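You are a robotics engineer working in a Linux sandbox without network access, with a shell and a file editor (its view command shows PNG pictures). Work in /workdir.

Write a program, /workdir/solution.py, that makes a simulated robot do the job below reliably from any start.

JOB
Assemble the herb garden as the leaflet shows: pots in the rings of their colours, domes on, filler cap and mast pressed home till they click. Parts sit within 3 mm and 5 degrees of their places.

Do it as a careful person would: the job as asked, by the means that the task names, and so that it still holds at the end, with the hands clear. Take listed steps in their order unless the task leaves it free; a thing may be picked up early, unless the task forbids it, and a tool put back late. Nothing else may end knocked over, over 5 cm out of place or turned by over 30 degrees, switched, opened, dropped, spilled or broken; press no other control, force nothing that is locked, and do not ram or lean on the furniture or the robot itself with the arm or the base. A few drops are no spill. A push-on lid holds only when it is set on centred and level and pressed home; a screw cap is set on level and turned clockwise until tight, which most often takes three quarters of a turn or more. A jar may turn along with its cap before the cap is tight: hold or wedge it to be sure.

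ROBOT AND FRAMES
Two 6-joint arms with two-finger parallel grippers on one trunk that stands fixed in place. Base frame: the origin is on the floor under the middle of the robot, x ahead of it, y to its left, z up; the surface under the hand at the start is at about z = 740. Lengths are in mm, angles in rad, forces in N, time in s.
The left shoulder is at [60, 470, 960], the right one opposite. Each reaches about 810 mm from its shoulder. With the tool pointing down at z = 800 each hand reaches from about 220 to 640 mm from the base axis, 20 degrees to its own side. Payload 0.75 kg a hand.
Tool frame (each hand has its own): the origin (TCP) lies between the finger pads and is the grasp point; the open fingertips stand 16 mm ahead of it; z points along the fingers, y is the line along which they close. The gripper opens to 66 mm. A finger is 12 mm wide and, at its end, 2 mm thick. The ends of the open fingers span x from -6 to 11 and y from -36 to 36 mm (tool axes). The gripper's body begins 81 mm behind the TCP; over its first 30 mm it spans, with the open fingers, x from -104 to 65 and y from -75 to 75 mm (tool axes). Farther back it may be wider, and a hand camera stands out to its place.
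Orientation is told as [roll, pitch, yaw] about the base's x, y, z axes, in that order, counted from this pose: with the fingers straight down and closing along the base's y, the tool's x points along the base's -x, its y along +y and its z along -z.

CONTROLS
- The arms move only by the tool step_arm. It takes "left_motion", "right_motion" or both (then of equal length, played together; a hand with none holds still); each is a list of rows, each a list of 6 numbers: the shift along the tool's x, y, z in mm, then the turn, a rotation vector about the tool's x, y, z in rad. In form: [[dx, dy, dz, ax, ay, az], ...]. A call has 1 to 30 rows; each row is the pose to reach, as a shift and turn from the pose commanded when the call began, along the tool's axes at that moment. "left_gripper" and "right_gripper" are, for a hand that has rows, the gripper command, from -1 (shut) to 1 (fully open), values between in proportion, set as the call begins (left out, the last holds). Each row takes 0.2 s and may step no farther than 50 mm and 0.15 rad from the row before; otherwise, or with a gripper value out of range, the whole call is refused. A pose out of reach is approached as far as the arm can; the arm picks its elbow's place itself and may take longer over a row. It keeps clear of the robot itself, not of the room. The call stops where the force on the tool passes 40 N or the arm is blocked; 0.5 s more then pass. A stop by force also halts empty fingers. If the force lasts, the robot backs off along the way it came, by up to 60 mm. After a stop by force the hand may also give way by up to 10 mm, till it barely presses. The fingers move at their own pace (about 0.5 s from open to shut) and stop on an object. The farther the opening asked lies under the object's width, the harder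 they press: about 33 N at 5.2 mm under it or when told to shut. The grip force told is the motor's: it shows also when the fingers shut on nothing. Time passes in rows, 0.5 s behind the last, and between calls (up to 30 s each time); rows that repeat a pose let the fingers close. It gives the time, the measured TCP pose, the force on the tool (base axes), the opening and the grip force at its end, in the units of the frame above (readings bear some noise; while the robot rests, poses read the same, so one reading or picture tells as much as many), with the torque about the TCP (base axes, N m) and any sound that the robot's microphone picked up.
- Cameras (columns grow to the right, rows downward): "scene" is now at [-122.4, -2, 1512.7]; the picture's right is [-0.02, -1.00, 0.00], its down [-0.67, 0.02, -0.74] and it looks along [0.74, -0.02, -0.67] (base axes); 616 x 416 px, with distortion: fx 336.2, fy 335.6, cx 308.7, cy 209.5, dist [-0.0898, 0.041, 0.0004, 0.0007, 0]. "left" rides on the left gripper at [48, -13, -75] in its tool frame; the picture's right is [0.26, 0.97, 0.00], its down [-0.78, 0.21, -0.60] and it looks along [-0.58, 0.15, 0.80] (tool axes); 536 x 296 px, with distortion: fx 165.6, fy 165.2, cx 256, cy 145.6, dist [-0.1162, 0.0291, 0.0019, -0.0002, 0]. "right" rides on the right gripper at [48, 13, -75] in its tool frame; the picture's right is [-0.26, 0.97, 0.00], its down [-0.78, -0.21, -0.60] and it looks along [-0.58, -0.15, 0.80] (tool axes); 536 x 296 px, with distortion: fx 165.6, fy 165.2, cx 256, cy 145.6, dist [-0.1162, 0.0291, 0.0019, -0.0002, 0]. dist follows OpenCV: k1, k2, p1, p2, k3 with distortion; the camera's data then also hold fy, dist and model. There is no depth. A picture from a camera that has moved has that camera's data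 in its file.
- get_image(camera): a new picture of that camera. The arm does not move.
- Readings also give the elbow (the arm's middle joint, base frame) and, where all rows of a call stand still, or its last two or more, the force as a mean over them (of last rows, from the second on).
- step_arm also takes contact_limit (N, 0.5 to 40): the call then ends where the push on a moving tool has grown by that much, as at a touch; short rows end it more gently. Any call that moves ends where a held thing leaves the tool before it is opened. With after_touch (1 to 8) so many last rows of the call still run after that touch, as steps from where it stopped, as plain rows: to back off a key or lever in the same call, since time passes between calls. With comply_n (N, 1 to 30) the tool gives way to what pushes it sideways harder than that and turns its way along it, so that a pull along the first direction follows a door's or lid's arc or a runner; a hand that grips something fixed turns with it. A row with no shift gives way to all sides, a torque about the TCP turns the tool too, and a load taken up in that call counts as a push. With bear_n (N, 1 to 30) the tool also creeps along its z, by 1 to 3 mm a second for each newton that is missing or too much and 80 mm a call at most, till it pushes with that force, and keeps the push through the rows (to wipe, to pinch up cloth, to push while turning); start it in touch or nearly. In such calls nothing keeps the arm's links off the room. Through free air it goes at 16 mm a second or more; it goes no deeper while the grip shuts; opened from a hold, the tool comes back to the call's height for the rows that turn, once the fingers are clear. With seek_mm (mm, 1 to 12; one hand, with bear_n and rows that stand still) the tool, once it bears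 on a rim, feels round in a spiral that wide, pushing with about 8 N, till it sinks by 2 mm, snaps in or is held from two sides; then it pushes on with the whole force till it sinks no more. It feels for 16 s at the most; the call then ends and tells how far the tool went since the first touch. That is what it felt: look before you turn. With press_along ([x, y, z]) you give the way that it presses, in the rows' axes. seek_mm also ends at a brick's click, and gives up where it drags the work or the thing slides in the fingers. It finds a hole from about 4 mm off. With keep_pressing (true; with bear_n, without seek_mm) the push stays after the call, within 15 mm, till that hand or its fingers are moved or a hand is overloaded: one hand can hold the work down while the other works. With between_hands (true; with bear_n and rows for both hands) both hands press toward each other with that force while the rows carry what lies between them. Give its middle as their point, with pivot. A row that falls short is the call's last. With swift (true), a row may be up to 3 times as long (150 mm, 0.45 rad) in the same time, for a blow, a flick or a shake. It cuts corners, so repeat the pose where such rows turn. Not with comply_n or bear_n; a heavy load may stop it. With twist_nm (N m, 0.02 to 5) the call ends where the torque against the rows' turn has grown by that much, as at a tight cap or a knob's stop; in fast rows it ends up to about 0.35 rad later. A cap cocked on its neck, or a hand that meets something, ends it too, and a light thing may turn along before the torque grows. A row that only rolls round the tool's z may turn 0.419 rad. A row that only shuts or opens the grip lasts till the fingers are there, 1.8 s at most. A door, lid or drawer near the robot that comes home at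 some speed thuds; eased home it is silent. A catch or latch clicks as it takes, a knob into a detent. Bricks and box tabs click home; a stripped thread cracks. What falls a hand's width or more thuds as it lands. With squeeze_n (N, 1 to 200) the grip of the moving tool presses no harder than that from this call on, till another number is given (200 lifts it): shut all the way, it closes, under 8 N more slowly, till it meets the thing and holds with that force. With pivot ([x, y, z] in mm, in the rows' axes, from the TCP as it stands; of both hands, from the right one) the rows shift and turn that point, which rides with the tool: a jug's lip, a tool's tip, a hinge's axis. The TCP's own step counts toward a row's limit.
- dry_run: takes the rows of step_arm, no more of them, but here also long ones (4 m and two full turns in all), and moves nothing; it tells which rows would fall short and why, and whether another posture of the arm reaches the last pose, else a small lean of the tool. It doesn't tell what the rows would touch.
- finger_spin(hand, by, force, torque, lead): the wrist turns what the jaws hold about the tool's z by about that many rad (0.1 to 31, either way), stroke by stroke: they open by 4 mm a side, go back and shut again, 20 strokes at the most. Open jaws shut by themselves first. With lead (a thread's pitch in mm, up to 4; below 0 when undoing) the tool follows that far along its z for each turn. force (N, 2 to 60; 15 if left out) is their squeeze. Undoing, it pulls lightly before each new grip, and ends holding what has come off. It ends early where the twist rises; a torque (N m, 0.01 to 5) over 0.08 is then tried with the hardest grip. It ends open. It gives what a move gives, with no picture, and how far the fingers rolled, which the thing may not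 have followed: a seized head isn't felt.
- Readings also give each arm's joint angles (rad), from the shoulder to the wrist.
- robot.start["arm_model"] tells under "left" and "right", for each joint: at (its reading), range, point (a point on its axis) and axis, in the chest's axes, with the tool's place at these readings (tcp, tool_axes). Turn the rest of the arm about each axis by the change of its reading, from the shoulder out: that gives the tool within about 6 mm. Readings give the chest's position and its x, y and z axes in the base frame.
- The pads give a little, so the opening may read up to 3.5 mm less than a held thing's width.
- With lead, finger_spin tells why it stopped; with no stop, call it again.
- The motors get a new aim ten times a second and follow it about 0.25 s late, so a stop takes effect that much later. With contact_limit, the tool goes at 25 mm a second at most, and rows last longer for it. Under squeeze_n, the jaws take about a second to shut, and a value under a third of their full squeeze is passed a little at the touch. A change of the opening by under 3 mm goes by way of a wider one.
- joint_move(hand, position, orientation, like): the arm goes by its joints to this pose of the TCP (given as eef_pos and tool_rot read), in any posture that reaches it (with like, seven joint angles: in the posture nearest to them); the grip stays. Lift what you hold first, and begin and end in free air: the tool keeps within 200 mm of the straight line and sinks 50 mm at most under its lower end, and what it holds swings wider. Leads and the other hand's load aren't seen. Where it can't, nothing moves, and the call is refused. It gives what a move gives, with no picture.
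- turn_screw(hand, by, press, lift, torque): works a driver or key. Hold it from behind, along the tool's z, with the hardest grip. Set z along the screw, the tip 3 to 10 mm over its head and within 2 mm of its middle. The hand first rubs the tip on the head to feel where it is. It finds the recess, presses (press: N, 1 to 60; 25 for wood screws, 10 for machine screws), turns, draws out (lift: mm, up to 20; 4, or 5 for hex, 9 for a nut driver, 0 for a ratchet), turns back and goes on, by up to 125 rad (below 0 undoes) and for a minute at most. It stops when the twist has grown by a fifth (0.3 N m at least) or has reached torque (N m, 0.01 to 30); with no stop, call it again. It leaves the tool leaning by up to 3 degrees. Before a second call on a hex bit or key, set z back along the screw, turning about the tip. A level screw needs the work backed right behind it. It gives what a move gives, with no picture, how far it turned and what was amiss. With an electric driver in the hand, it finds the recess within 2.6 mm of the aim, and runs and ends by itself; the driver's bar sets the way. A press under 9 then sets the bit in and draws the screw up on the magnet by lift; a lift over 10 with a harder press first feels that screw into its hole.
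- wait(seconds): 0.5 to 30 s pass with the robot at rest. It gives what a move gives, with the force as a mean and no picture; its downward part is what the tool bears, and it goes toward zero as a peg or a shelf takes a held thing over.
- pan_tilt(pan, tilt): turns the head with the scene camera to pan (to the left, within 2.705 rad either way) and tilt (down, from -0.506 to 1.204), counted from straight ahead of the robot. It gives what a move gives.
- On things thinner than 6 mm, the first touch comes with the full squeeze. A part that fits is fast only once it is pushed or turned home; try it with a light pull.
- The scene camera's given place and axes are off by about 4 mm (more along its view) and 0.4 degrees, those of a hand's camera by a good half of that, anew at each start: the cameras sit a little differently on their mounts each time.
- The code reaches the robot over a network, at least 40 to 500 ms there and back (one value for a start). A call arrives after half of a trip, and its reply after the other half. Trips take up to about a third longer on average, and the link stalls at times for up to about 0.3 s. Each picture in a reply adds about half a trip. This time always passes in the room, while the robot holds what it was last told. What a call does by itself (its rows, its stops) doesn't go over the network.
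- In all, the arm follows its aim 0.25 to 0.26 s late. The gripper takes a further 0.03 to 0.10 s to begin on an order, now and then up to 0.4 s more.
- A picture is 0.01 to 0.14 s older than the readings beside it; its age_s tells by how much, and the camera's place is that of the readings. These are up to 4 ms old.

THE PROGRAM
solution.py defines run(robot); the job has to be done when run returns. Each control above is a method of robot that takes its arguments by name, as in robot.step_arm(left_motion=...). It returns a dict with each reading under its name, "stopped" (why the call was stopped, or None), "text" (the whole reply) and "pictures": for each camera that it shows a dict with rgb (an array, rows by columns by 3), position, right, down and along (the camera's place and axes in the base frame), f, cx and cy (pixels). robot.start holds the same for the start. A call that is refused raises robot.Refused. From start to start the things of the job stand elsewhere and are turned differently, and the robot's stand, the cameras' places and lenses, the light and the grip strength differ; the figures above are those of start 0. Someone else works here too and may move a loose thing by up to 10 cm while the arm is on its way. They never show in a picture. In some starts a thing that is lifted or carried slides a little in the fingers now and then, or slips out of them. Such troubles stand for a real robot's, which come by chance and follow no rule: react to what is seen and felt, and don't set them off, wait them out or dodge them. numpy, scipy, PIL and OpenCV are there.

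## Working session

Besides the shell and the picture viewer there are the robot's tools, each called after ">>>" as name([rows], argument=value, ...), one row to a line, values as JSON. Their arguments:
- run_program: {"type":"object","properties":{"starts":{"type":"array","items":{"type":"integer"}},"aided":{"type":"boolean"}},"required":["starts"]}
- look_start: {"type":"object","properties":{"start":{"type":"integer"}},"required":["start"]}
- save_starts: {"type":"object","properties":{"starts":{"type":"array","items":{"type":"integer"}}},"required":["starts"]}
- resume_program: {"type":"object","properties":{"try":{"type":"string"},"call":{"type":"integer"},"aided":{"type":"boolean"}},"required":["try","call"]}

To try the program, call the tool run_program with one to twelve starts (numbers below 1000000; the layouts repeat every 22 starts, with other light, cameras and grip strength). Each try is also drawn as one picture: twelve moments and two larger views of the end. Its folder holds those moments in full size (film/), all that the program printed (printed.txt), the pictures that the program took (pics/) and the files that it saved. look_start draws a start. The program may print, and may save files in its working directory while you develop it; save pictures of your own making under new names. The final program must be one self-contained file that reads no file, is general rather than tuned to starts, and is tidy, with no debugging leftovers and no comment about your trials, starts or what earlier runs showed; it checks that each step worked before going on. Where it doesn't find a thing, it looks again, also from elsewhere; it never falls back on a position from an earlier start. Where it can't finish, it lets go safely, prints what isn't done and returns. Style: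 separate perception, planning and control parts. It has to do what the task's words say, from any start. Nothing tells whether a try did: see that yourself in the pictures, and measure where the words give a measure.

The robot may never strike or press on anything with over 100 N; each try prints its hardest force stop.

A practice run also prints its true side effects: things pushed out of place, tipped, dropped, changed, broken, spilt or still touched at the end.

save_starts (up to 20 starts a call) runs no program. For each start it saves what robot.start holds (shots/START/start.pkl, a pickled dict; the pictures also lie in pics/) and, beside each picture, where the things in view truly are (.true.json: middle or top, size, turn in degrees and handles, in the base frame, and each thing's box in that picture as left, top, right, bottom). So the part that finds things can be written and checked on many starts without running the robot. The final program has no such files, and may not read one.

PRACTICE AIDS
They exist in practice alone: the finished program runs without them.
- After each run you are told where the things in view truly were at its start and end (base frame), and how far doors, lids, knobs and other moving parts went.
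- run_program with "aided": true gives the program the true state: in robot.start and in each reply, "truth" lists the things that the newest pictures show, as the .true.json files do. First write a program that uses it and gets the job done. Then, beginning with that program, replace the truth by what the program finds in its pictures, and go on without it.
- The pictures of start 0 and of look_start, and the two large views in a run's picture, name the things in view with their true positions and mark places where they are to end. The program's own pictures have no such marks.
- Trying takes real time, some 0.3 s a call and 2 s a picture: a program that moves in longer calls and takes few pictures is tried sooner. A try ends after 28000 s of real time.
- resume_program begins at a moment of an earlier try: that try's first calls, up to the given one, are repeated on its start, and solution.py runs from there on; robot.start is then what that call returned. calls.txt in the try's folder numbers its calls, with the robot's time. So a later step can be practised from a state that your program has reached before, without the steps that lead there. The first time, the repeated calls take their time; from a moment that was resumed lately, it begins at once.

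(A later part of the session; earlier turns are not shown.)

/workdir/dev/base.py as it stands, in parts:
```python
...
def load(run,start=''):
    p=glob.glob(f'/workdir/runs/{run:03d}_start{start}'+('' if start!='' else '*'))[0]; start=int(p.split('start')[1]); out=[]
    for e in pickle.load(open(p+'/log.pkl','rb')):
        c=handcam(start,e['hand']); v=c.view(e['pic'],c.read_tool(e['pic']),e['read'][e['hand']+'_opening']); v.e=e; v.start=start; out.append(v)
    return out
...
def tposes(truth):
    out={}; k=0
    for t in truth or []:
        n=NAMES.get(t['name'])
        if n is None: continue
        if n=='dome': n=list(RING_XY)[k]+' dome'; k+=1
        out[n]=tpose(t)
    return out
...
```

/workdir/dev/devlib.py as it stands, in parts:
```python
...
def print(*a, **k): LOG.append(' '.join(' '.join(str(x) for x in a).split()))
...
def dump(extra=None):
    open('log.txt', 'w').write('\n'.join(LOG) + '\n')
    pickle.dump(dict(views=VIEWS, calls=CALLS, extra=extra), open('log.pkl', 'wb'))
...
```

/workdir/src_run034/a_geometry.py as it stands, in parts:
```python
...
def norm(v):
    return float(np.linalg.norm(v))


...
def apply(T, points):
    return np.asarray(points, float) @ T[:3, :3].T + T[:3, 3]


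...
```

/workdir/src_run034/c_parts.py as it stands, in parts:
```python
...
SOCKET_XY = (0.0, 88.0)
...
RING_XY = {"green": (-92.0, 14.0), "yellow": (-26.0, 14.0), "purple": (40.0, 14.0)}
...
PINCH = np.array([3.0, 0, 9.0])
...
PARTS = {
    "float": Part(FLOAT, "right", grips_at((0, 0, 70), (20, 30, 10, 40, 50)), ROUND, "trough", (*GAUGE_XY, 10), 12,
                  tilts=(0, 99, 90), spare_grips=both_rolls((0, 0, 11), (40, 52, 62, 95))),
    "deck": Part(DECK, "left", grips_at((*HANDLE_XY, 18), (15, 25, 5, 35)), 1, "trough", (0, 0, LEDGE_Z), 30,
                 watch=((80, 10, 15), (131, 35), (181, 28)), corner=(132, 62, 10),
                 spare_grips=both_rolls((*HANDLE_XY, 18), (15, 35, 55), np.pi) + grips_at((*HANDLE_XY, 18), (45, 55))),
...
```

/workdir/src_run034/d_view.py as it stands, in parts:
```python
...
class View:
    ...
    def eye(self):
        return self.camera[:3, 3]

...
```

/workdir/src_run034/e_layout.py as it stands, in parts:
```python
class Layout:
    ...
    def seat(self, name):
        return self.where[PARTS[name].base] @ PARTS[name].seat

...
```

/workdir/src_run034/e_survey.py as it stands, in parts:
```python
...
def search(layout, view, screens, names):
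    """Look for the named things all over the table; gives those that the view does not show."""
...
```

```bash
cd /workdir/dev; cat > ends.py <<'E'
from base import *
import os
cache='/workdir/dev/ends.pkl'; C=pickle.load(open(cache,'rb')) if os.path.exists(cache) else {}
for r in sys.argv[1:]:
    for d in sorted(glob.glob('/workdir/runs/%03d_*'%int(r))):
        if d not in C and os.path.exists(d+'/log.pkl'):
            L=pickle.load(open(d+'/log.pkl','rb')); C[d]=[v['truth'] for v in L['views'] if v['hand']=='scene'][-1]
pickle.dump(C,open(cache,'wb'))
print(list(C.values())[0][:2])
R={}
for d,t in C.items():
    if int(d.split('/')[-1][:3]) not in map(int,sys.argv[1:]): continue
    W=tposes(t); 
    if 'trough' not in W: continue
    rel={}
    for n,T in W.items():
        p=apply(inv(W['trough']),T[:3,3])
        if 'dome' in n: n=min(RING_XY,key=lambda c:abs(RING_XY[c][0]-p[0]))+' dome'
        if n in PARTS:
            S=np.eye(4); m=n
            while m!='trough': S=PARTS[m].seat@S; m=PARTS[m].base
            rel[n]=(p-S[:3,3])[:2]
    for c in RING_XY: rel[c+' d-p']=rel[c+' dome']-rel[c+' pot']
    for n,v in rel.items(): R.setdefault(n,[]).append(v)
    print(d[-12:],' '.join('%s(%.1f,%.1f)'%(n[0]+n.split()[-1][0] if ' ' in n else n,*rel[n]) for n in ['deck','green pot','green dome','yellow pot','yellow dome','purple pot','purple dome','cap','float','mast'] if n in rel))
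for n,v in R.items(): v=np.array(v); print(n,v.mean(0),v.std(0),'max %.1f'%np.linalg.norm(v-v.mean(0),axis=1).max())
E
python ends.py 33 34; sed -n 1,131p ../src/c_parts.py | grep -v "mark(" 
```

```text
[{'name': 'herb trough', 'centre': [373.0, -25.0, 776.0], 'size': [280.0, 177.0, 72.0], 'yaw': -108.0, 'tilt': 0, 'foot_top_z': [740.0, 812.0]}, {'name': 'float gauge', 'centre': [351.0, -127.0, 791.0], 'size': [30.0, 30.0, 82.0], 'yaw': -81.0, 'tilt': 0, 'foot_top_z': [750.0, 832.0]}]
033_start334 deck(-0.5,0.5) gp(-1.3,0.5) gd(-0.4,0.8) yp(-1.2,0.9) yd(-1.9,-0.3) pp(-2.1,1.0) pd(-0.8,0.4) cap(-0.6,0.2) float(-0.2,-0.9) mast(0.5,0.1)
033_start339 deck(-0.5,0.6) gp(-0.7,-0.1) gd(0.2,0.3) yp(-0.9,0.8) yd(0.4,0.3) pp(-0.7,0.7) pd(-1.2,1.6) cap(-0.1,1.2) float(0.1,-0.5) mast(-0.3,-0.1)
033_start342 deck(-0.7,-0.3) gp(-1.9,0.5) gd(-1.5,-0.4) yp(-1.2,-0.5) yd(-1.2,-0.5) pp(-1.4,-1.9) pd(-2.3,-2.3) cap(-1.2,-1.1) float(0.2,-1.0) mast(0.8,0.4)
033_start343 deck(-0.8,0.6) gp(-0.8,1.5) gd(-0.8,1.5) yp(-1.9,0.8) yd(-1.9,0.8) pp(-1.7,-0.3) pd(-1.7,-0.3) cap(-1.3,0.3) float(-0.5,-0.5) mast(-0.0,-0.6)
033_start344 deck(-1.1,0.6) gp(-1.9,0.5) gd(-2.3,1.4) yp(-0.7,0.8) yd(-2.0,1.3) pp(-1.7,1.2) pd(-2.1,2.1) cap(-1.1,1.1) float(-0.2,-0.0) mast(-0.2,-0.0)
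033_start356 deck(-1.1,-0.8) gp(-2.0,-0.8) gd(-1.0,-0.5) yp(-0.6,-1.0) yd(-1.9,-0.3) pp(-1.5,-0.9) pd(-1.5,-0.9) cap(-1.3,-1.1) float(-0.2,-0.9) mast(-0.4,-0.2)
033_start358 deck(-0.8,1.4) gp(-1.3,0.5) gd(-1.3,0.5) yp(-1.5,1.9) yd(-0.6,2.2) pp(-1.4,2.3) pd(-1.7,3.3) cap(-0.3,2.4) float(0.1,1.3) mast(-0.7,0.7)
033_start362 deck(-1.1,0.6) gp(-0.4,2.2) gd(-1.4,1.8) yp(-1.1,1.7) yd(-1.1,1.7) pp(-1.7,1.2) pd(-1.7,1.2) cap(-1.6,-0.2) float(0.6,-1.9) mast(1.2,-0.6)
034_start345 deck(-1.0,0.5) gp(-1.0,0.5) gd(-3.0,0.5) yp(-2.0,0.5) yd(-2.0,0.5) pp(-1.0,0.5) pd(-1.0,-0.5) cap(-2.0,-0.5) mast(0.0,-0.5)
034_start346 deck(0.2,0.1) gp(0.3,0.4) gd(-0.6,-0.0) yp(-0.3,-0.1) yd(1.0,-0.7) pp(0.4,-1.2) pd(-0.4,0.7) cap(-0.3,-0.7) mast(-0.2,-0.0)
034_start347 deck(-0.4,1.0) gp(-1.1,0.0) gd(0.1,-0.7) yp(-1.8,0.6) yd(-1.6,-0.3) pp(-0.3,0.7) pd(-0.5,1.6) cap(-0.3,1.1) float(-0.2,0.3) mast(-0.4,-0.1)
034_start348 deck(-1.0,1.5) gp(-1.0,2.5) gd(-1.0,3.5) yp(-1.0,1.5) yd(-1.0,1.5) pp(-1.0,1.5) pd(-1.0,1.5) cap(-1.0,0.5) mast(0.0,0.5)
034_start349 deck(0.1,1.0) gp(-0.8,1.5) gd(-0.4,0.6) yp(-0.1,1.6) yd(-0.6,0.3) pp(-1.6,1.9) pd(-0.7,2.3) cap(0.1,2.0) float(-0.0,0.9) mast(-0.5,0.4)
034_start350 deck(-0.4,1.0) gp(-1.5,2.0) gd(-2.5,1.8) yp(0.2,1.1) yd(-0.1,2.0) pp(-1.5,1.4) pd(-1.3,0.5) cap(-1.3,0.9) float(0.0,-0.6) mast(0.5,0.1)
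034_start351 deck(-1.3,0.5) gp(-2.1,2.1) gd(-2.1,0.1) yp(-2.1,1.0) yd(-1.1,1.0) pp(-1.1,0.8) pd(-1.1,-0.2) cap(-1.8,-0.3) mast(0.2,-0.5)
034_start352 deck(-1.1,-0.1) gp(-2.1,-0.2) gd(-1.1,0.0) yp(-1.8,0.6) yd(-0.6,-0.1) pp(-1.3,0.5) pd(-2.5,1.2) cap(-1.3,0.9) mast(-0.4,-0.1)
034_start353 deck(-1.0,-0.5) gp(-1.0,0.5) gd(-1.0,-0.5) yp(0.0,0.5) yd(0.0,-0.5) pp(0.0,-0.5) pd(0.0,-1.5) cap(-1.0,-1.5) mast(1.0,-0.5)
034_start354 deck(-0.2,0.1) gp(-1.1,0.0) gd(-1.1,0.0) yp(-0.6,-0.1) yd(-0.8,0.8) pp(-0.3,0.7) pd(-0.1,-0.3) cap(-0.3,1.1) mast(0.7,-0.8)
034_start355 deck(-1.0,0.5) gp(-2.0,0.5) gd(-1.0,-0.5) yp(-2.0,0.5) yd(-2.0,-0.5) pp(-2.0,0.5) pd(-1.0,0.5) cap(-1.0,0.5) float(0.0,-0.5) mast(-1.0,-0.5)
034_start357 deck(-1.0,-0.5) gp(-1.0,-0.5) gd(-1.0,-1.5) yp(-1.0,-0.5) yd(0.0,-1.5) pp(-2.0,-0.5) pd(-1.0,-0.5) cap(-1.0,-0.5) float(0.0,-0.5) mast(0.0,-0.5)
float [-0.03 -0.37] [0.25 0.8 ] max 1.7
deck [-0.73  0.43] [0.42 0.62] max 1.3
green pot [-1.24  0.7 ] [0.61 0.92] max 1.8
purple dome [-1.18  0.52] [0.67 1.34] max 3.1
yellow pot [-1.08  0.63] [0.69 0.75] max 1.7
green dome [-1.16  0.43] [0.79 1.1 ] max 3.1
purple pot [-1.2   0.48] [0.67 1.04] max 2.4
yellow dome [-0.94  0.38] [0.87 0.99] max 2.2
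lamp [-0.06 -0.19] [0.64 0.48] max 1.3
cap [-0.93  0.3 ] [0.57 1.02] max 2.2
mast [ 0.04 -0.15] [0.57 0.4 ] max 1.2
green d-p [ 0.08 -0.27] [0.81 0.72] max 2.1
yellow d-p [ 0.14 -0.25] [0.76 0.7 ] max 1.7
purple d-p [0.02 0.04] [0.63 0.81] max 2.0


# A finger as convex pieces in the tool frame, with y counted outward from its pad.
FINGER = [
    Solid([(x, y, 15.6) for x in (-1.2, 8.4) for y in (0, 3.2)]
          + [(x, y, z) for x, z in ((-25, -52), (20, -40)) for y in (5.5, 26.5)]),
    Solid([(16 + 10.5 * np.cos(a), y, -50 + 10.5 * np.sin(a))
           for a in np.arange(12) * np.pi / 6 for y in (6.5, 26.6)]),
    box((-18.5, 19), (7, 26.5), (-85, -45)),
]


def finger_outline(opening):
    """The straight stretches of both fingers' outlines, as a hand's camera sees them."""
    shape = Shape(2.0)
    stretches = [((-1.24, -0.27, 15), (-23.81, 5.95, -48), (-1, -0.5, 0)),
                 ((-0.24, -0.27, 15.71), (7.7, -0.27, 15.71), (0, -1, 0)),
                 ((8.7, 3.04, 15), (16.29, 18.1, -22), (1, 0, 0.3)),
                 ((-18.14, 7.3, -59), (-18.14, 7.3, -66), (-1, -0.5, 0)),
                 ((25.52, 14, -44), (25.52, 25, -44), (1, 0, 1))]
    for mirror in ((1, 1, 1), (1, -1, 1)):
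        for a, b, outward in stretches:
            shape.line((a + Y * opening / 2) * mirror, (b + Y * opening / 2) * mirror,
                       np.multiply(outward, mirror), "dark")
    return shape


RIM_Z = 72.0
LEDGE_Z = 62.0
GAUGE_XY = (104.0, 30.0)
SOCKET_XY = (0.0, 88.0)
NECK_XY = (104.0, -28.0)
RING_XY = {"green": (-92.0, 14.0), "yellow": (-26.0, 14.0), "purple": (40.0, 14.0)}
DECK_TOP = 6.0
HANDLE_XY = (-26.0, -40.0)
TENON_Z = 200.0


def trough_shape():
    shape = Shape(4.0)
    shape.rectangle((-140, 140), (-70, 70), RIM_Z, "rim", corner=10)
    shape.rectangle((-133, 133), (-63, 63), RIM_Z, "bright", side=-1, corner=3)
    shape.rectangle((-140, 140), (-70, 70), 0, "pale", corner=10, weight=0.5)
    shape.line((-19, 107, RIM_Z), (19, 107, RIM_Z), Y, "rim")
    shape.rectangle((-8.5, 8.5), (79.5, 96.5), RIM_Z, "bright", side=-1, weight=2)
    shape.circle(16.2, 22.4, "bright", side=-1, centre=GAUGE_XY, weight=0.5)
    shape.circle(19.2, 22.4, "bright", centre=GAUGE_XY, weight=0.5)
    for side in (1, -1):
        shape.line((19 * side, 72, RIM_Z), (19 * side, 107, RIM_Z), side * X, "rim")
        for thickness, top in ((7, RIM_Z), (13, LEDGE_Z)):
            shape.solids += [box((140 * side, (140 - thickness) * side), (-70, 70), (0, top)),
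                             box((-140, 140), (70 * side, (70 - thickness) * side), (0, top))]
    shape.solids += [box((-139, 139), (-69, 69), (-1, 3)), box((-19, 19), (70, 107), (0, RIM_Z))]
    along = np.linspace(-130, 130, 7)
    return shape


def deck_shape():
    shape = Shape(4.0)
    shape.block((-132.3, 132.3), (-62.1, 62.1), (0.7, DECK_TOP), "pale")
    for colour, centre in RING_XY.items():
        shape.circle(32, DECK_TOP + 0.3, colour, centre=centre)
        shape.circle(24.9, DECK_TOP + 0.3, colour, side=-1, centre=centre, weight=0.5)
    shape.circle(6.9, DECK_TOP, "bright", side=-1, centre=GAUGE_XY, weight=2)
    shape.circle(9, 18, "bright", side=-1, centre=NECK_XY, weight=2)
    shape.circle(12.9, DECK_TOP, "dark", centre=NECK_XY)
    x, y = HANDLE_XY
    shape.solids += [box((x - 30, x + 30), (y - 6, y + 6), (DECK_TOP, 30)),
                     lathe([(12.6, DECK_TOP), (12.6, 15), (11, 18)], NECK_XY)]
    along = np.linspace(-122, 122, 7)
    return shape


def pot_shape(colour):
    shape = Shape(2.5)
    shape.circle(27.5, 57.5, "any")
    shape.circle(24.5, 58, "dark")
    shape.circle(27.5, 46, "any", weight=0.5)
    shape.circle(19.2, 0, colour)
    shape.flank((27.5, 46), (27.5, 57.5), colour)
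    shape.flank((19.2, 0), (23.1, 46), colour)
    shape.solids += [lathe([(27.5, 46), (27.5, 58)]), lathe([(19.2, 0), (23.1, 46)]),
                     lathe([(8, 58), (15, 63), (15, 70), (8, 75)])]
    return shape


def cap_shape():
    shape = Shape(2.0)
    shape.circle(18, 0, "blue")
    shape.circle(13.7, 0, "dark", weight=2)
    shape.circle(17.5, 17, "any")
    shape.flank((18, 0), (18, 16), "blue")
    shape.solids += [lathe([(18, 0), (18, 16), (17.5, 17)])]
    return shape


def float_shape():
    shape = Shape(2.0)
    shape.circle(15, 0, "orange")
    shape.circle(15, 18, "any")
    shape.flank((15, 0), (15, 18), "orange")
    shape.flank((5, 18), (5, 66), "any")
    shape.flank((5, 66), (5, 78), "orange")
    shape.solids += [lathe([(15, 0), (15, 18)]), lathe([(5, 0), (5, 82)])]
    return shape


def dome_shape():
    shape = Shape(2.0)
    shape.circle(8.7, 43, "bright", weight=1.5)
    shape.circle(8.7, 39.3, "bright")
    shape.circle(24, 8, "bright")
    shape.circle(20.3, 8, "bright", side=-1)
    shape.circle(22.6, 0, "any", weight=0.3)
    shape.solids += [lathe([(23.5, 8), (23.5, 26), (8, 39)]), lathe([(8.7, 39.3), (8.7, 43)])]
```

```bash
cd /workdir/runs; awk '/^== green dome:/,/^== yellow dome/' 034_start348/log.txt | cut -c1-190 | tail -14;  awk '/^== purple dome:/,/^== mast/' 033_start358/log.txt | cut -c1-190 | tail -8; awk '/^== purple dome:/,/^== mast/' 033_start342/log.txt | cut -c1-190 | tail -8; awk '/^== green dome:/,/^== yellow dome/' 034_start345/log.txt | cut -c1-190 | tail -8; sed -n 76,84p ../dev/devlib.py | cut -c1-330
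```

```text
v109 holds green dome opening 46.3 tilt 0.3 slip [ 0.46 -0.41 -0.9 ] 0.1 green dome 0.78/87 | green dome 0.77/86 | green dome 0.78/87 | green dome 0.56/47
v110 off [ 1.69 2.26 28.97] rot [-0.01 -0.13 -0.19] F [0.0, -0.1, 0.5] trough 0.93/125 | deck 0.89/39 | green dome 0.76/86 | green dome 0.77/87 TRUE [ 2. 3.5 28.8] tilt 0
v111 off [-0.57 2.29 18.87] rot [ 0.28 -0.34 -0.1 ] F [1.5, 0.4, 2.1] trough 0.92/119 | deck 0.93/41 | green dome 0.77/86 | green dome 0.78/86 TRUE [-1. 3.5 18.8] tilt 1
v112 off [ 0.19 1.43 10.34] rot [-0.25 -0.06 -0.09] F [-0.9, -1.6, 1.3] trough 0.92/114 | deck 0.91/42 | green dome 0.76/83 | green dome 0.76/83 TRUE [ 0. 2.5 10.8] tilt 0
v113 off [-0.17 2. 0.46] rot [ 0.46 -0.52 0.02] F [3.7, 7.4, -0.6] trough 0.94/107 | deck 0.91/42 | green dome 0.81/65 TRUE [-1. 3.5 0.8] tilt 1
INSERT green dome True
v114 off [-0.07 1.16 0.89] rot [-0.27 0.04 -0.11] F [-3.3, -6.7, -0.3] trough 0.94/106 | deck 0.94/44 | green dome 0.83/67 TRUE [-1. 2.5 0.8] tilt 0
v115 off [-1.35 0.35 0.48] rot [0.39 0.07 0.35] F [4.3, 8.3, -1.0] trough 0.93/104 | deck 0.93/43 | green dome 0.78/62 | green dome 0.82/65 TRUE [-2. 1.5 0.8] tilt 1
v116 off [-0.43 1.05 0.53] rot [0.15 0.05 0.06] F [2.9, 7.5, -2.4] trough 0.93/104 | deck 0.94/44 | green dome 0.82/66 TRUE [-1. 2.5 0.8] tilt 1
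v117 off [-0.2 1.06 0.73] rot [0.07 0.06 0.14] F [3.3, 6.4, -1.1] trough 0.94/106 | deck 0.96/45 | green dome 0.82/66 TRUE [-1. 2.5 0.8] tilt 1
v118 off [-0. 2.06 0.36] rot [ 0.16 -0.38 0.15] F [4.1, 7.7, -0.5] trough 0.94/107 | deck 0.93/43 | green dome 0.80/64 TRUE [-1. 3.5 0.8] tilt 1
v119 off [0.17 2. 1.49] rot [ 0.11 -0.32 -0.33] F [-0.7, -0.1, -1.9] trough 0.93/106 | deck 0.96/44 | green dome 0.81/65 TRUE [0. 3.5 1.8] tilt 1
v120 seated [-0.19 1.83 0.19 0.01 0.34 -0. ] trough 0.91/157 | deck 0.92/44 | green dome 0.81/67
== yellow dome: call 273, t=396
INSERT purple dome True
v122 off [-0.71 1.43 1.78] rot [ 0.49 -0.31 -0.01] F [-4.9, -5.1, 1.7] trough 0.94/149 | deck 0.91/54 | green dome 0.86/65 TRUE [-1.74 3.26 0.8 ] tilt 1
v123 off [-1.15 0.81 1.88] rot [ 0.44 0.2 -0.09] F [-2.3, -4.9, 0.6] trough 0.96/155 | deck 0.90/54 | green dome 0.82/62 TRUE [-2.39 2. 0.8 ] tilt 2
v124 off [-1.01 0.88 1.96] rot [ 0.15 -0.33 -0.07] F [-1.9, -1.6, 1.5] trough 0.94/151 | deck 0.96/55 | green dome 0.82/62 TRUE [-2.39 2. 0.8 ] tilt 1
v125 off [-0.77 0.97 1.5 ] rot [ 0.48 -0.19 0.09] F [0.2, 1.4, 8.6] trough 0.94/152 | deck 0.93/54 | green dome 0.78/61 | green dome 0.82/63 TRUE [-1.44 2.31 0.8 ] tilt 1
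v126 off [-0.36 0.63 1.56] rot [ 0.24 -0.04 0.18] F [-0.7, -2.2, 3.5] trough 0.94/149 | deck 0.94/56 | green dome 0.79/61 | green dome 0.82/63 TRUE [-1.44 2.31 0.8 ] tilt 1
v127 seated [-0.98 1.25 0.2 0.24 0.16 -0. ] trough 0.95/192 | deck 1.00/83 | green dome 0.86/69
== mast: call 298, t=566
v149 off [-0.99 -0.96 1.33] rot [ 0.06 -0.03 0.19] F [-2.7, -4.5, 2.5] trough 0.97/148 | deck 0.84/65 | green dome 0.85/66 TRUE [-2.34 -2.33 0.8 ] tilt 1
v150 off [-1.16 -1.23 1.38] rot [0.03 0.08 0.12] F [1.8, 2.1, 0.4] trough 0.97/148 | deck 0.83/65 | green dome 0.87/67 TRUE [-2.34 -2.33 0.8 ] tilt 1
v151 off [-1.02 -1.1 1.46] rot [0.07 0.09 0.1 ] F [2.3, 2.4, -1.8] trough 0.97/148 | deck 0.84/66 | green dome 0.82/64 TRUE [-2.34 -2.33 0.8 ] tilt 1
v152 off [-1.07 -0.91 1.87] rot [0.06 0.13 0.09] F [1.5, 1.5, -1.6] trough 0.97/147 | deck 0.87/68 | green dome 0.81/64 TRUE [-2.73 -1.41 0.8 ] tilt 1
v153 off [-1.12 -0.85 2.26] rot [0.04 0.16 0.08] F [1.2, 1.1, -1.0] trough 0.97/147 | deck 0.84/64 | green dome 0.86/66 TRUE [-2.73 -1.41 1.8 ] tilt 1
v154 off [-1.22 -0.84 2.63] rot [0.2 0.13 0.13] F [1.5, 1.1, -1.4] trough 0.97/149 | deck 0.83/62 | green dome 0.87/67 TRUE [-2.73 -1.41 1.8 ] tilt 1
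v155 seated [-0.85 -0.98 0.67 -0.17 0.27 -0. ] trough 0.94/185 | deck 0.98/110 | green dome 0.81/66
== mast: call 355, t=597
v111 off [-0.7 -0.32 10.78] rot [ 0.31 -0.39 0.09] F [1.5, 1.5, 1.5] trough 0.94/105 | deck 1.00/60 | green dome 0.75/79 | green dome 0.75/79 TRUE [-1. -0.5 9.8] tilt 1
v112 off [-1.08 -0.54 1.05] rot [ 1.4 -0.75 0.06] F [4.1, 8.2, 0.1] trough 0.94/94 | deck 0.98/57 | green dome 0.77/41 | green dome 0.71/36 TRUE [-1. -0.5 0.8] tilt 0
INSERT green dome True
v113 off [ 0.44 -1.97 1.53] rot [-0.22 0.37 0.01] F [-4.7, -7.2, 0.8] trough 0.93/97 | deck 1.00/60 | green dome 0.80/61 TRUE [ 0. -1.5 0.8] tilt 2
v114 off [-1.06 0.29 1.34] rot [ 0.2 -0.22 0.19] F [1.0, 1.7, 1.8] trough 0.94/94 | deck 0.98/58 | green dome 0.77/59 | green dome 0.77/59 TRUE [-2. 0.5 0.8] tilt 1
v115 off [-0.75 -0.16 0.83] rot [ 0.49 -0.26 -0.48] F [0.1, -0.9, 5.6] trough 0.93/94 | deck 1.00/60 | green dome 0.75/58 | green dome 0.75/39 TRUE [-1. 0.5 0.8] tilt 0
v116 seated [-0.52 0.1 0.31 0.03 -0.2 0. ] trough 0.93/161 | deck 0.97/67 | green dome 0.84/36
== yellow dome: call 266, t=428
wrap_print(Body, 'check_hold', lambda self, r, arm: print('  v%d holds' % (len(VIEWS) - 1), arm.cargo, 'opening', arm.opening, 'tilt %.1f' % (tilt_of(arm.tool @ arm.held) / DEG), 'slip', apply(r, PINCH) - PINCH, '%.1f' % (norm(rotvec(r[:3, :3])) / DEG), fits()))
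wrap_print(Body, 'calibrate', lambda self, r: print('cal', [a.offsets / DEG for a in self.arms.values()], fits()[-250:], errors(self)))
wrap_print(Job, 'seen_offset', lambda self, r, name, eye: print('  v%d seated' % (len(VIEWS) - 1), None if r is None else deg(twist_between(np.eye(4), r)), fits()))
def errors(body):
    t = body.link.robot.last_image.get('truth')
    if not t: return ''
    W = truth_poses(t); out = []
    for n, T in body.layout.where.items():
        if n in W and n not in body.layout.fitted:
```

```bash
cd /workdir/dev; cat > c1.py <<'E'
from base import *
import re
run,start,a,b=map(int,sys.argv[1:5]); d=f'/workdir/runs/{run:03d}_start{start}'; L=pickle.load(open(d+'/log.pkl','rb')); log=open(d+'/log.txt').read()
V=L['views']; tr=[f for f in V[a]['fits'] if f[0]=='trough'][0][1]
p0=None
for i in range(a,b+1):
    e=V[i]; c=L['calls'][e['call']-2]; p=apply(inv(tr)@e['tool'],PINCH); p0=p if p0 is None else p0
    rows=np.array(c['args'].get('right_motion',[[0]*6])); mv=(inv(tr)@e['tool'])[:3,:3]@rows[-1,:3]
    print(i,'cmd move',mv,'tool',p-p0,'q',1000*(e['read_q']-V[a]['read_q']),re.search(r'v%d (.*?) trough'%i,log)[1])
E
python c1.py 33 342 146 154; echo; python c1.py 34 348 112 119; echo; python c1.py 33 358 119 126
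```

```text
146 cmd move [ -1.15  -3.28 -11.45] tool [0. 0. 0.] q [0. 0. 0. 0. 0. 0.] off [-0.53 -0.59 18.74] rot [-0.17 0.14 -0.17] F [1.2, 1.6, 2.9]
147 cmd move [ 0.56  0.41 -6.25] tool [ 0.51 -0.43 -5.96] q [  0.69   6.6   11.65  -0.66 -20.61  -0.75] off [ 0.05 -0.78 12.88] rot [-0.14 0.08 -0.01] F [0.6, 1.8, 1.2]
148 cmd move [ 2.49 -5.14 -1.57] tool [ -0.96  -0.19 -17.69] q [ -0.75  30.62  14.51   3.98 -47.04  -8.15] off [-1.52 -0.75 1.16] rot [0.64 0.18 0.28] F [2.9, 4.1, -0.7]
149 cmd move [  2.69  -1.53 -16.76] tool [ -0.67  -0.42 -17.27] q [  1.83  34.09   4.79  -3.48 -30.45  -0.  ] off [-0.99 -0.96 1.33] rot [ 0.06 -0.03 0.19] F [-2.7, -4.5, 2.5]
150 cmd move [ 0.5   3.19 10.08] tool [ -0.8   -0.65 -17.3 ] q [  1.76  34.56   3.99  -1.6  -29.76   0.01] off [-1.16 -1.23 1.38] rot [0.03 0.08 0.12] F [1.8, 2.1, 0.4]
151 cmd move [-2.21  1.07  6.92] tool [ -0.57  -0.4  -17.18] q [  1.34  33.73   5.06  -2.09 -30.25  -0.05] off [-1.02 -1.1 1.46] rot [0.07 0.09 0.1 ] F [2.3, 2.4, -1.8]
152 cmd move [-0.01  0.08  0.26] tool [ -0.64  -0.29 -16.75] q [  1.23  32.99   4.81  -2.3  -29.8   -0.16] off [-1.07 -0.91 1.87] rot [0.06 0.13 0.09] F [1.5, 1.5, -1.6]
153 cmd move [-0.2  -0.24 -0.04] tool [ -0.58  -0.08 -16.52] q [  1.04  32.41   5.03  -3.16 -29.76   0.78] off [-1.12 -0.85 2.26] rot [0.04 0.16 0.08] F [1.2, 1.1, -1.0]
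154 cmd move [ 0.15 -0.21 -0.44] tool [ -0.63  -0.07 -16.08] q [  1.07  31.46   5.14  -3.26 -29.6    0.82] off [-1.22 -0.84 2.63] rot [0.2 0.13 0.13] F [1.5, 1.1, -1.4]

112 cmd move [-0.01 -0.62 -6.69] tool [0. 0. 0.] q [0. 0. 0. 0. 0. 0.] off [ 0.19 1.43 10.34] rot [-0.25 -0.06 -0.09] F [-0.9, -1.6, 1.3]
113 cmd move [ 2.82 -4.1  -2.76] tool [-0.79  0.57 -9.82] q [ -0.9    9.19  18.94   2.2  -37.32  -1.97] off [-0.17 2. 0.46] rot [ 0.46 -0.52 0.02] F [3.7, 7.4, -0.6]
114 cmd move [  2.91  -3.84 -25.17] tool [-1.06 -0.32 -9.65] q [ -0.54  16.32   1.34   6.52 -15.99  -2.31] off [-0.07 1.16 0.89] rot [-0.27 0.04 -0.11] F [-3.3, -6.7, -0.3]
115 cmd move [-2.67  2.47 25.22] tool [-2.02 -0.92 -9.8 ] q [ -1.31  12.94  10.78  16.01 -30.01 -13.79] off [-1.35 0.35 0.48] rot [0.39 0.07 0.35] F [4.3, 8.3, -1.0]
116 cmd move [ 1.91 -0.1  -0.34] tool [-1.12 -0.32 -9.79] q [ -1.51  11.64  12.82  10.66 -29.45  -6.01] off [-0.43 1.05 0.53] rot [0.15 0.05 0.06] F [2.9, 7.5, -2.4]
117 cmd move [-0.12  0.07  0.31] tool [-0.9  -0.32 -9.51] q [ -1.68  10.6   13.79  10.68 -29.14  -6.13] off [-0.2 1.06 0.73] rot [0.07 0.06 0.14] F [3.3, 6.4, -1.1]
118 cmd move [-0.94  0.52  0.78] tool [-0.79  0.71 -9.86] q [ -1.79   9.69  18.02   5.16 -36.67  -5.54] off [-0. 2.06 0.36] rot [ 0.16 -0.38 0.15] F [4.1, 7.7, -0.5]
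119 cmd move [-1.53  0.22  2.46] tool [-0.47  0.45 -8.59] q [ -0.99   7.49  17.39   2.21 -32.21   4.9 ] off [0.17 2. 1.49] rot [ 0.11 -0.32 -0.33] F [-0.7, -0.1, -1.9]

119 cmd move [  80.42 -382.24   31.61] tool [0. 0. 0.] q [0. 0. 0. 0. 0. 0.] off [ 1.68 -0.61 28.22] rot [ 0.19 -0.19 0.14] F [0.1, 1.5, 2.0]
120 cmd move [-4.95  4.54 -6.42] tool [ -0.66   0.2  -12.  ] q [ -1.58  25.81  -0.71   5.95 -15.13  -7.25] off [ 1.1 -0.14 15.74] rot [-0.07 0.87 0.26] F [-3.1, -3.7, -0.3]
121 cmd move [ 3.7  -3.11 -2.85] tool [ -2.62   1.09 -25.9 ] q [  3.92  48.92  14.54 -13.32 -65.5   10.14] off [-0.76 0.95 2.44] rot [ 1.12 -1.22 0.05] F [4.1, 4.8, -1.0]
122 cmd move [  1.43   3.   -16.74] tool [ -2.94   2.26 -26.96] q [ -4.65  62.58  -9.27   8.96 -35.1   -9.57] off [-0.71 1.43 1.78] rot [ 0.49 -0.31 -0.01] F [-4.9, -5.1, 1.7]
123 cmd move [-0.63 -2.36 -0.79] tool [ -3.06   1.7  -26.88] q [ -4.8   65.52 -15.9   12.85 -24.96  -9.62] off [-1.15 0.81 1.88] rot [ 0.44 0.2 -0.09] F [-2.3, -4.9, 0.6]
124 cmd move [ 1.7  -0.74 -1.47] tool [ -3.12   1.66 -26.83] q [ -1.92  66.49 -18.27   3.46 -21.77  -3.02] off [-1.01 0.88 1.96] rot [ 0.15 -0.33 -0.07] F [-1.9, -1.6, 1.5]
125 cmd move [ 4.27  0.67 -3.25] tool [ -2.94   1.7  -27.49] q [ -3.8   65.79 -13.92   9.42 -28.05 -10.89] off [-0.77 0.97 1.5 ] rot [ 0.48 -0.19 0.09] F [0.2, 1.4, 8.6]
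126 cmd move [-4.42 -0.77  2.84] tool [ -2.48   1.49 -27.32] q [ -4.21  67.59 -19.    10.8  -17.81 -11.53] off [-0.36 0.63 1.56] rot [ 0.24 -0.04 0.18] F [-0.7, -2.2, 3.5]
```

```bash
cd /workdir/dev; cat > c2.py <<'E'
from base import *
C=pickle.load(open('ends.pkl','rb')); A=[]
for d in sorted(glob.glob('/workdir/runs/03[34]_*')):
    L=pickle.load(open(d+'/log.pkl','rb')); R={}
    for e in L['views']:
        f={x[0]:x[1] for x in e.get('fits',[])}
        if e['hand']=='right' and 'deck' in f and 'trough' in f and e['tag'].split()[-1] in('pot','dome'):
            s=np.r_[RING_XY[e['tag'].split()[0]],0]
            R.setdefault(e['tag'],[]).append((apply(inv(f['trough'])@f['deck'],s)-s)[:2])
    W=tposes(C[d]); t=apply(inv(W['trough']),W['deck'][:3,3])[:2]; m=apply(inv(W['trough']),W['mast'][:3,3])[:2]-SOCKET_XY
    print(d[-12:],'true',t,t-m,' '.join('%s'%np.mean(v,0).round(1) for v in R.values()),'sd',np.mean([np.std(v,0) for v in R.values()],0))
E
python c2.py
```

```text
033_start334 true [-0.45  0.48] [-0.98  0.41] [0.1 0.8] [-0.1  0.6] [-1.4  0.6] [-0.7  0.4] [-0.9  0.6] [-1.1  0.6] sd [0.26 0.11]
033_start339 true [-0.49  0.62] [-0.15  0.76] [0.6 0.9] [0.4 0.6] [ 0.9 -0.6] [ 0.4 -0. ] [-0.4  0.5] [-0.3  0.6] sd [0.27 0.23]
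033_start342 true [-0.72 -0.27] [-1.49 -0.63] [ 0.2 -0.2] [-0.7 -0.2] [-1.3 -0.5] [-0.8 -0.4] [-1.  -0.2] [-1.4 -0.4] sd [0.22 0.07]
033_start343 true [-0.8   0.63] [-0.76  1.19] [0.3 0.6] [0.2 0.4] [ 0.8 -0.1] [0.1 0.5] [-0.7  0.7] [-0.5  0.6] sd [0.23 0.2 ]
033_start344 true [-1.11  0.65] [-0.96  0.68] [ 0.1 -0.1] [ 0.4 -0.2] [ 0.2 -0.4] [-0.4  0.4] [-0.8  0.7] [-1.7  0.6] sd [0.31 0.16]
033_start356 true [-1.1  -0.78] [-0.67 -0.54] [ 0.2 -0.2] [ 0.  -0.2] [-0.3 -0.4] [-0.2 -0.2] [-1. -0.] [-1.8 -0. ] sd [0.23 0.08]
033_start358 true [-0.76  1.43] [-0.03  0.72] [0.5 1. ] [0.5 0.6] [ 1. -0.] [0.3 0.6] [-0.4  0.8] [-0.4  0.6] sd [0.2  0.13]
033_start362 true [-1.11  0.65] [-2.27  1.21] [0.4 1. ] [0.8 0.8] [0.8 0.7] [0.1 0.8] [-0.5  1. ] [-1.   0.8] sd [0.24 0.08]
034_start345 true [-1.   0.5] [-1.  1.] [0.6 1. ] [0.4 0.8] [0.1 0.4] [-0.5  0.4] [-0.9  0.7] [-0.7  0.9] sd [0.17 0.14]
034_start346 true [0.2  0.12] [0.35 0.15] [-0.5  0.9] [-0.1  0.7] [-1.   0.7] [-0.8  0.8] [-0.7  0.9] [-1.5  0.7] sd [0.37 0.1 ]
034_start347 true [-0.38  1.04] [0.07 1.12] [-0.1  0.3] [-0.1  0.4] [0.  0.1] [-0.3  0.4] [-0.8  0.8] [-0.8  0.7] sd [0.13 0.12]
034_start348 true [-1.   1.5] [-1.  1.] [0.6 1.2] [0.4 0.9] [0.3 0.4] [-0.4  0.9] [-0.9  0.8] [-0.8  0.7] sd [0.15 0.11]
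034_start349 true [0.11 1.04] [0.56 0.68] [0.2 0.9] [0.1 0.7] [-0.4  0.5] [-0.3  0.9] [-0.8  0.9] [-0.9  0.7] sd [0.21 0.09]
034_start350 true [-0.38  1.04] [-0.91  0.91] [-0.5  1.1] [-0.8  0.9] [-0.6  0.4] [-0.6  0.8] [-0.7  1. ] [-0.7  0.8] sd [0.09 0.11]
034_start351 true [-1.31  0.52] [-1.52  1.01] [0.3 0.4] [-0.7  0.5] [-0.  -0.2] [-0.1  0.4] [-0.8  0.6] [-0.8  0.6] sd [0.18 0.19]
034_start352 true [-1.15 -0.15] [-0.7  -0.07] [-0.5  0.4] [-0.9  0.6] [-0.8  0.5] [-0.8  0.7] [-0.8  0.8] [-0.8  0.6] sd [0.12 0.11]
034_start353 true [-1.  -0.5] [-2.  0.] [0.7 0.2] [0.3 0.1] [ 0.3 -0.3] [ 0.1 -0.4] [-0.8  0.1] [-0.7  0.3] sd [0.16 0.2 ]
034_start354 true [-0.17  0.06] [-0.91  0.91] [0.3 0.9] [0.6 0.9] [0.7 0.6] [-0.4  0.9] [-0.7  0.9] [-0.9  0.8] sd [0.24 0.09]
034_start355 true [-1.   0.5] [-0.  1.] [0.3 1.1] [0.1 1. ] [0.7 0.6] [0.5 0.9] [-0.7  1.1] [-0.6  0.9] sd [0.16 0.12]
034_start357 true [-1.  -0.5] [-1.  0.] [0.7 0.2] [0.3 0.1] [ 0.8 -0.2] [ 0.7 -0.3] [-0.1 -0.1] [-0.6  0. ] sd [0.17 0.15]
```

```bash
cd /workdir/dev; cat > c3.py <<'E'
import re,glob,sys,numpy as np
np.set_printoptions(precision=2,suppress=True,linewidth=200)
for kind in ('pot','dome'):
    A=[];N=[];S=[]
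    for r in sys.argv[1:]:
      for f in sorted(glob.glob('/workdir/runs/%03d_*/log.txt'%int(r))):
        for m in re.finditer(r'^== \w+ %s\d?: .*?(?=^== |\Z)'%kind,open(f).read(),re.S|re.M):
            t=m.group(0); o=re.findall(r' off \[(.*?)\]',t); s=re.findall(r'seated \[(.*?)\]',t)
            if o and s and 'True' in t:
                n=len(re.findall(r' off ',t.split('True')[-1])); A.append(np.r_[np.array(o[-1].split(),float),np.array(s[0].split(),float)[:3]]); N.append(n)
                S.append([np.hypot(*np.array(x.split(),float)[:2]) for x in o[len(o)-n-1:]])
    A=np.array(A); print(kind,len(A),'steps',np.bincount(N),'last',A[:,:3].mean(0),A[:,:3].std(0),'seated',A[:,3:].mean(0),A[:,3:].std(0),'diff sd',(A[:,3:]-A[:,:3]).std(0))
    print('  last pct',np.percentile(np.hypot(*A[:,:2].T),(50,80,95,100)),'seated pct',np.percentile(np.hypot(*(A[:,3:5]-A[:,3:5].mean(0)).T),(50,80,95,100)))
E
python c3.py 32 33 34
```

```text
pot 96 steps [44 23  7  5  6  1 10] last [0.05 0.   1.14] [0.5  0.52 0.79] seated [ 0.04 -0.03  0.02] [0.38 0.39 0.21] diff sd [0.34 0.3  0.78]
  last pct [0.73 0.84 0.95 1.55] seated pct [0.5  0.7  0.83 1.  ]
dome 96 steps [24 17 10 11 11 12 11] last [-0.15  0.11  1.13] [0.48 0.58 0.5 ] seated [-0.33  0.18  0.33] [0.49 0.6  0.25] diff sd [0.35 0.35 0.53]
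  last pct [0.64 0.85 1.47 2.27] seated pct [0.6  0.99 1.35 1.77]
```

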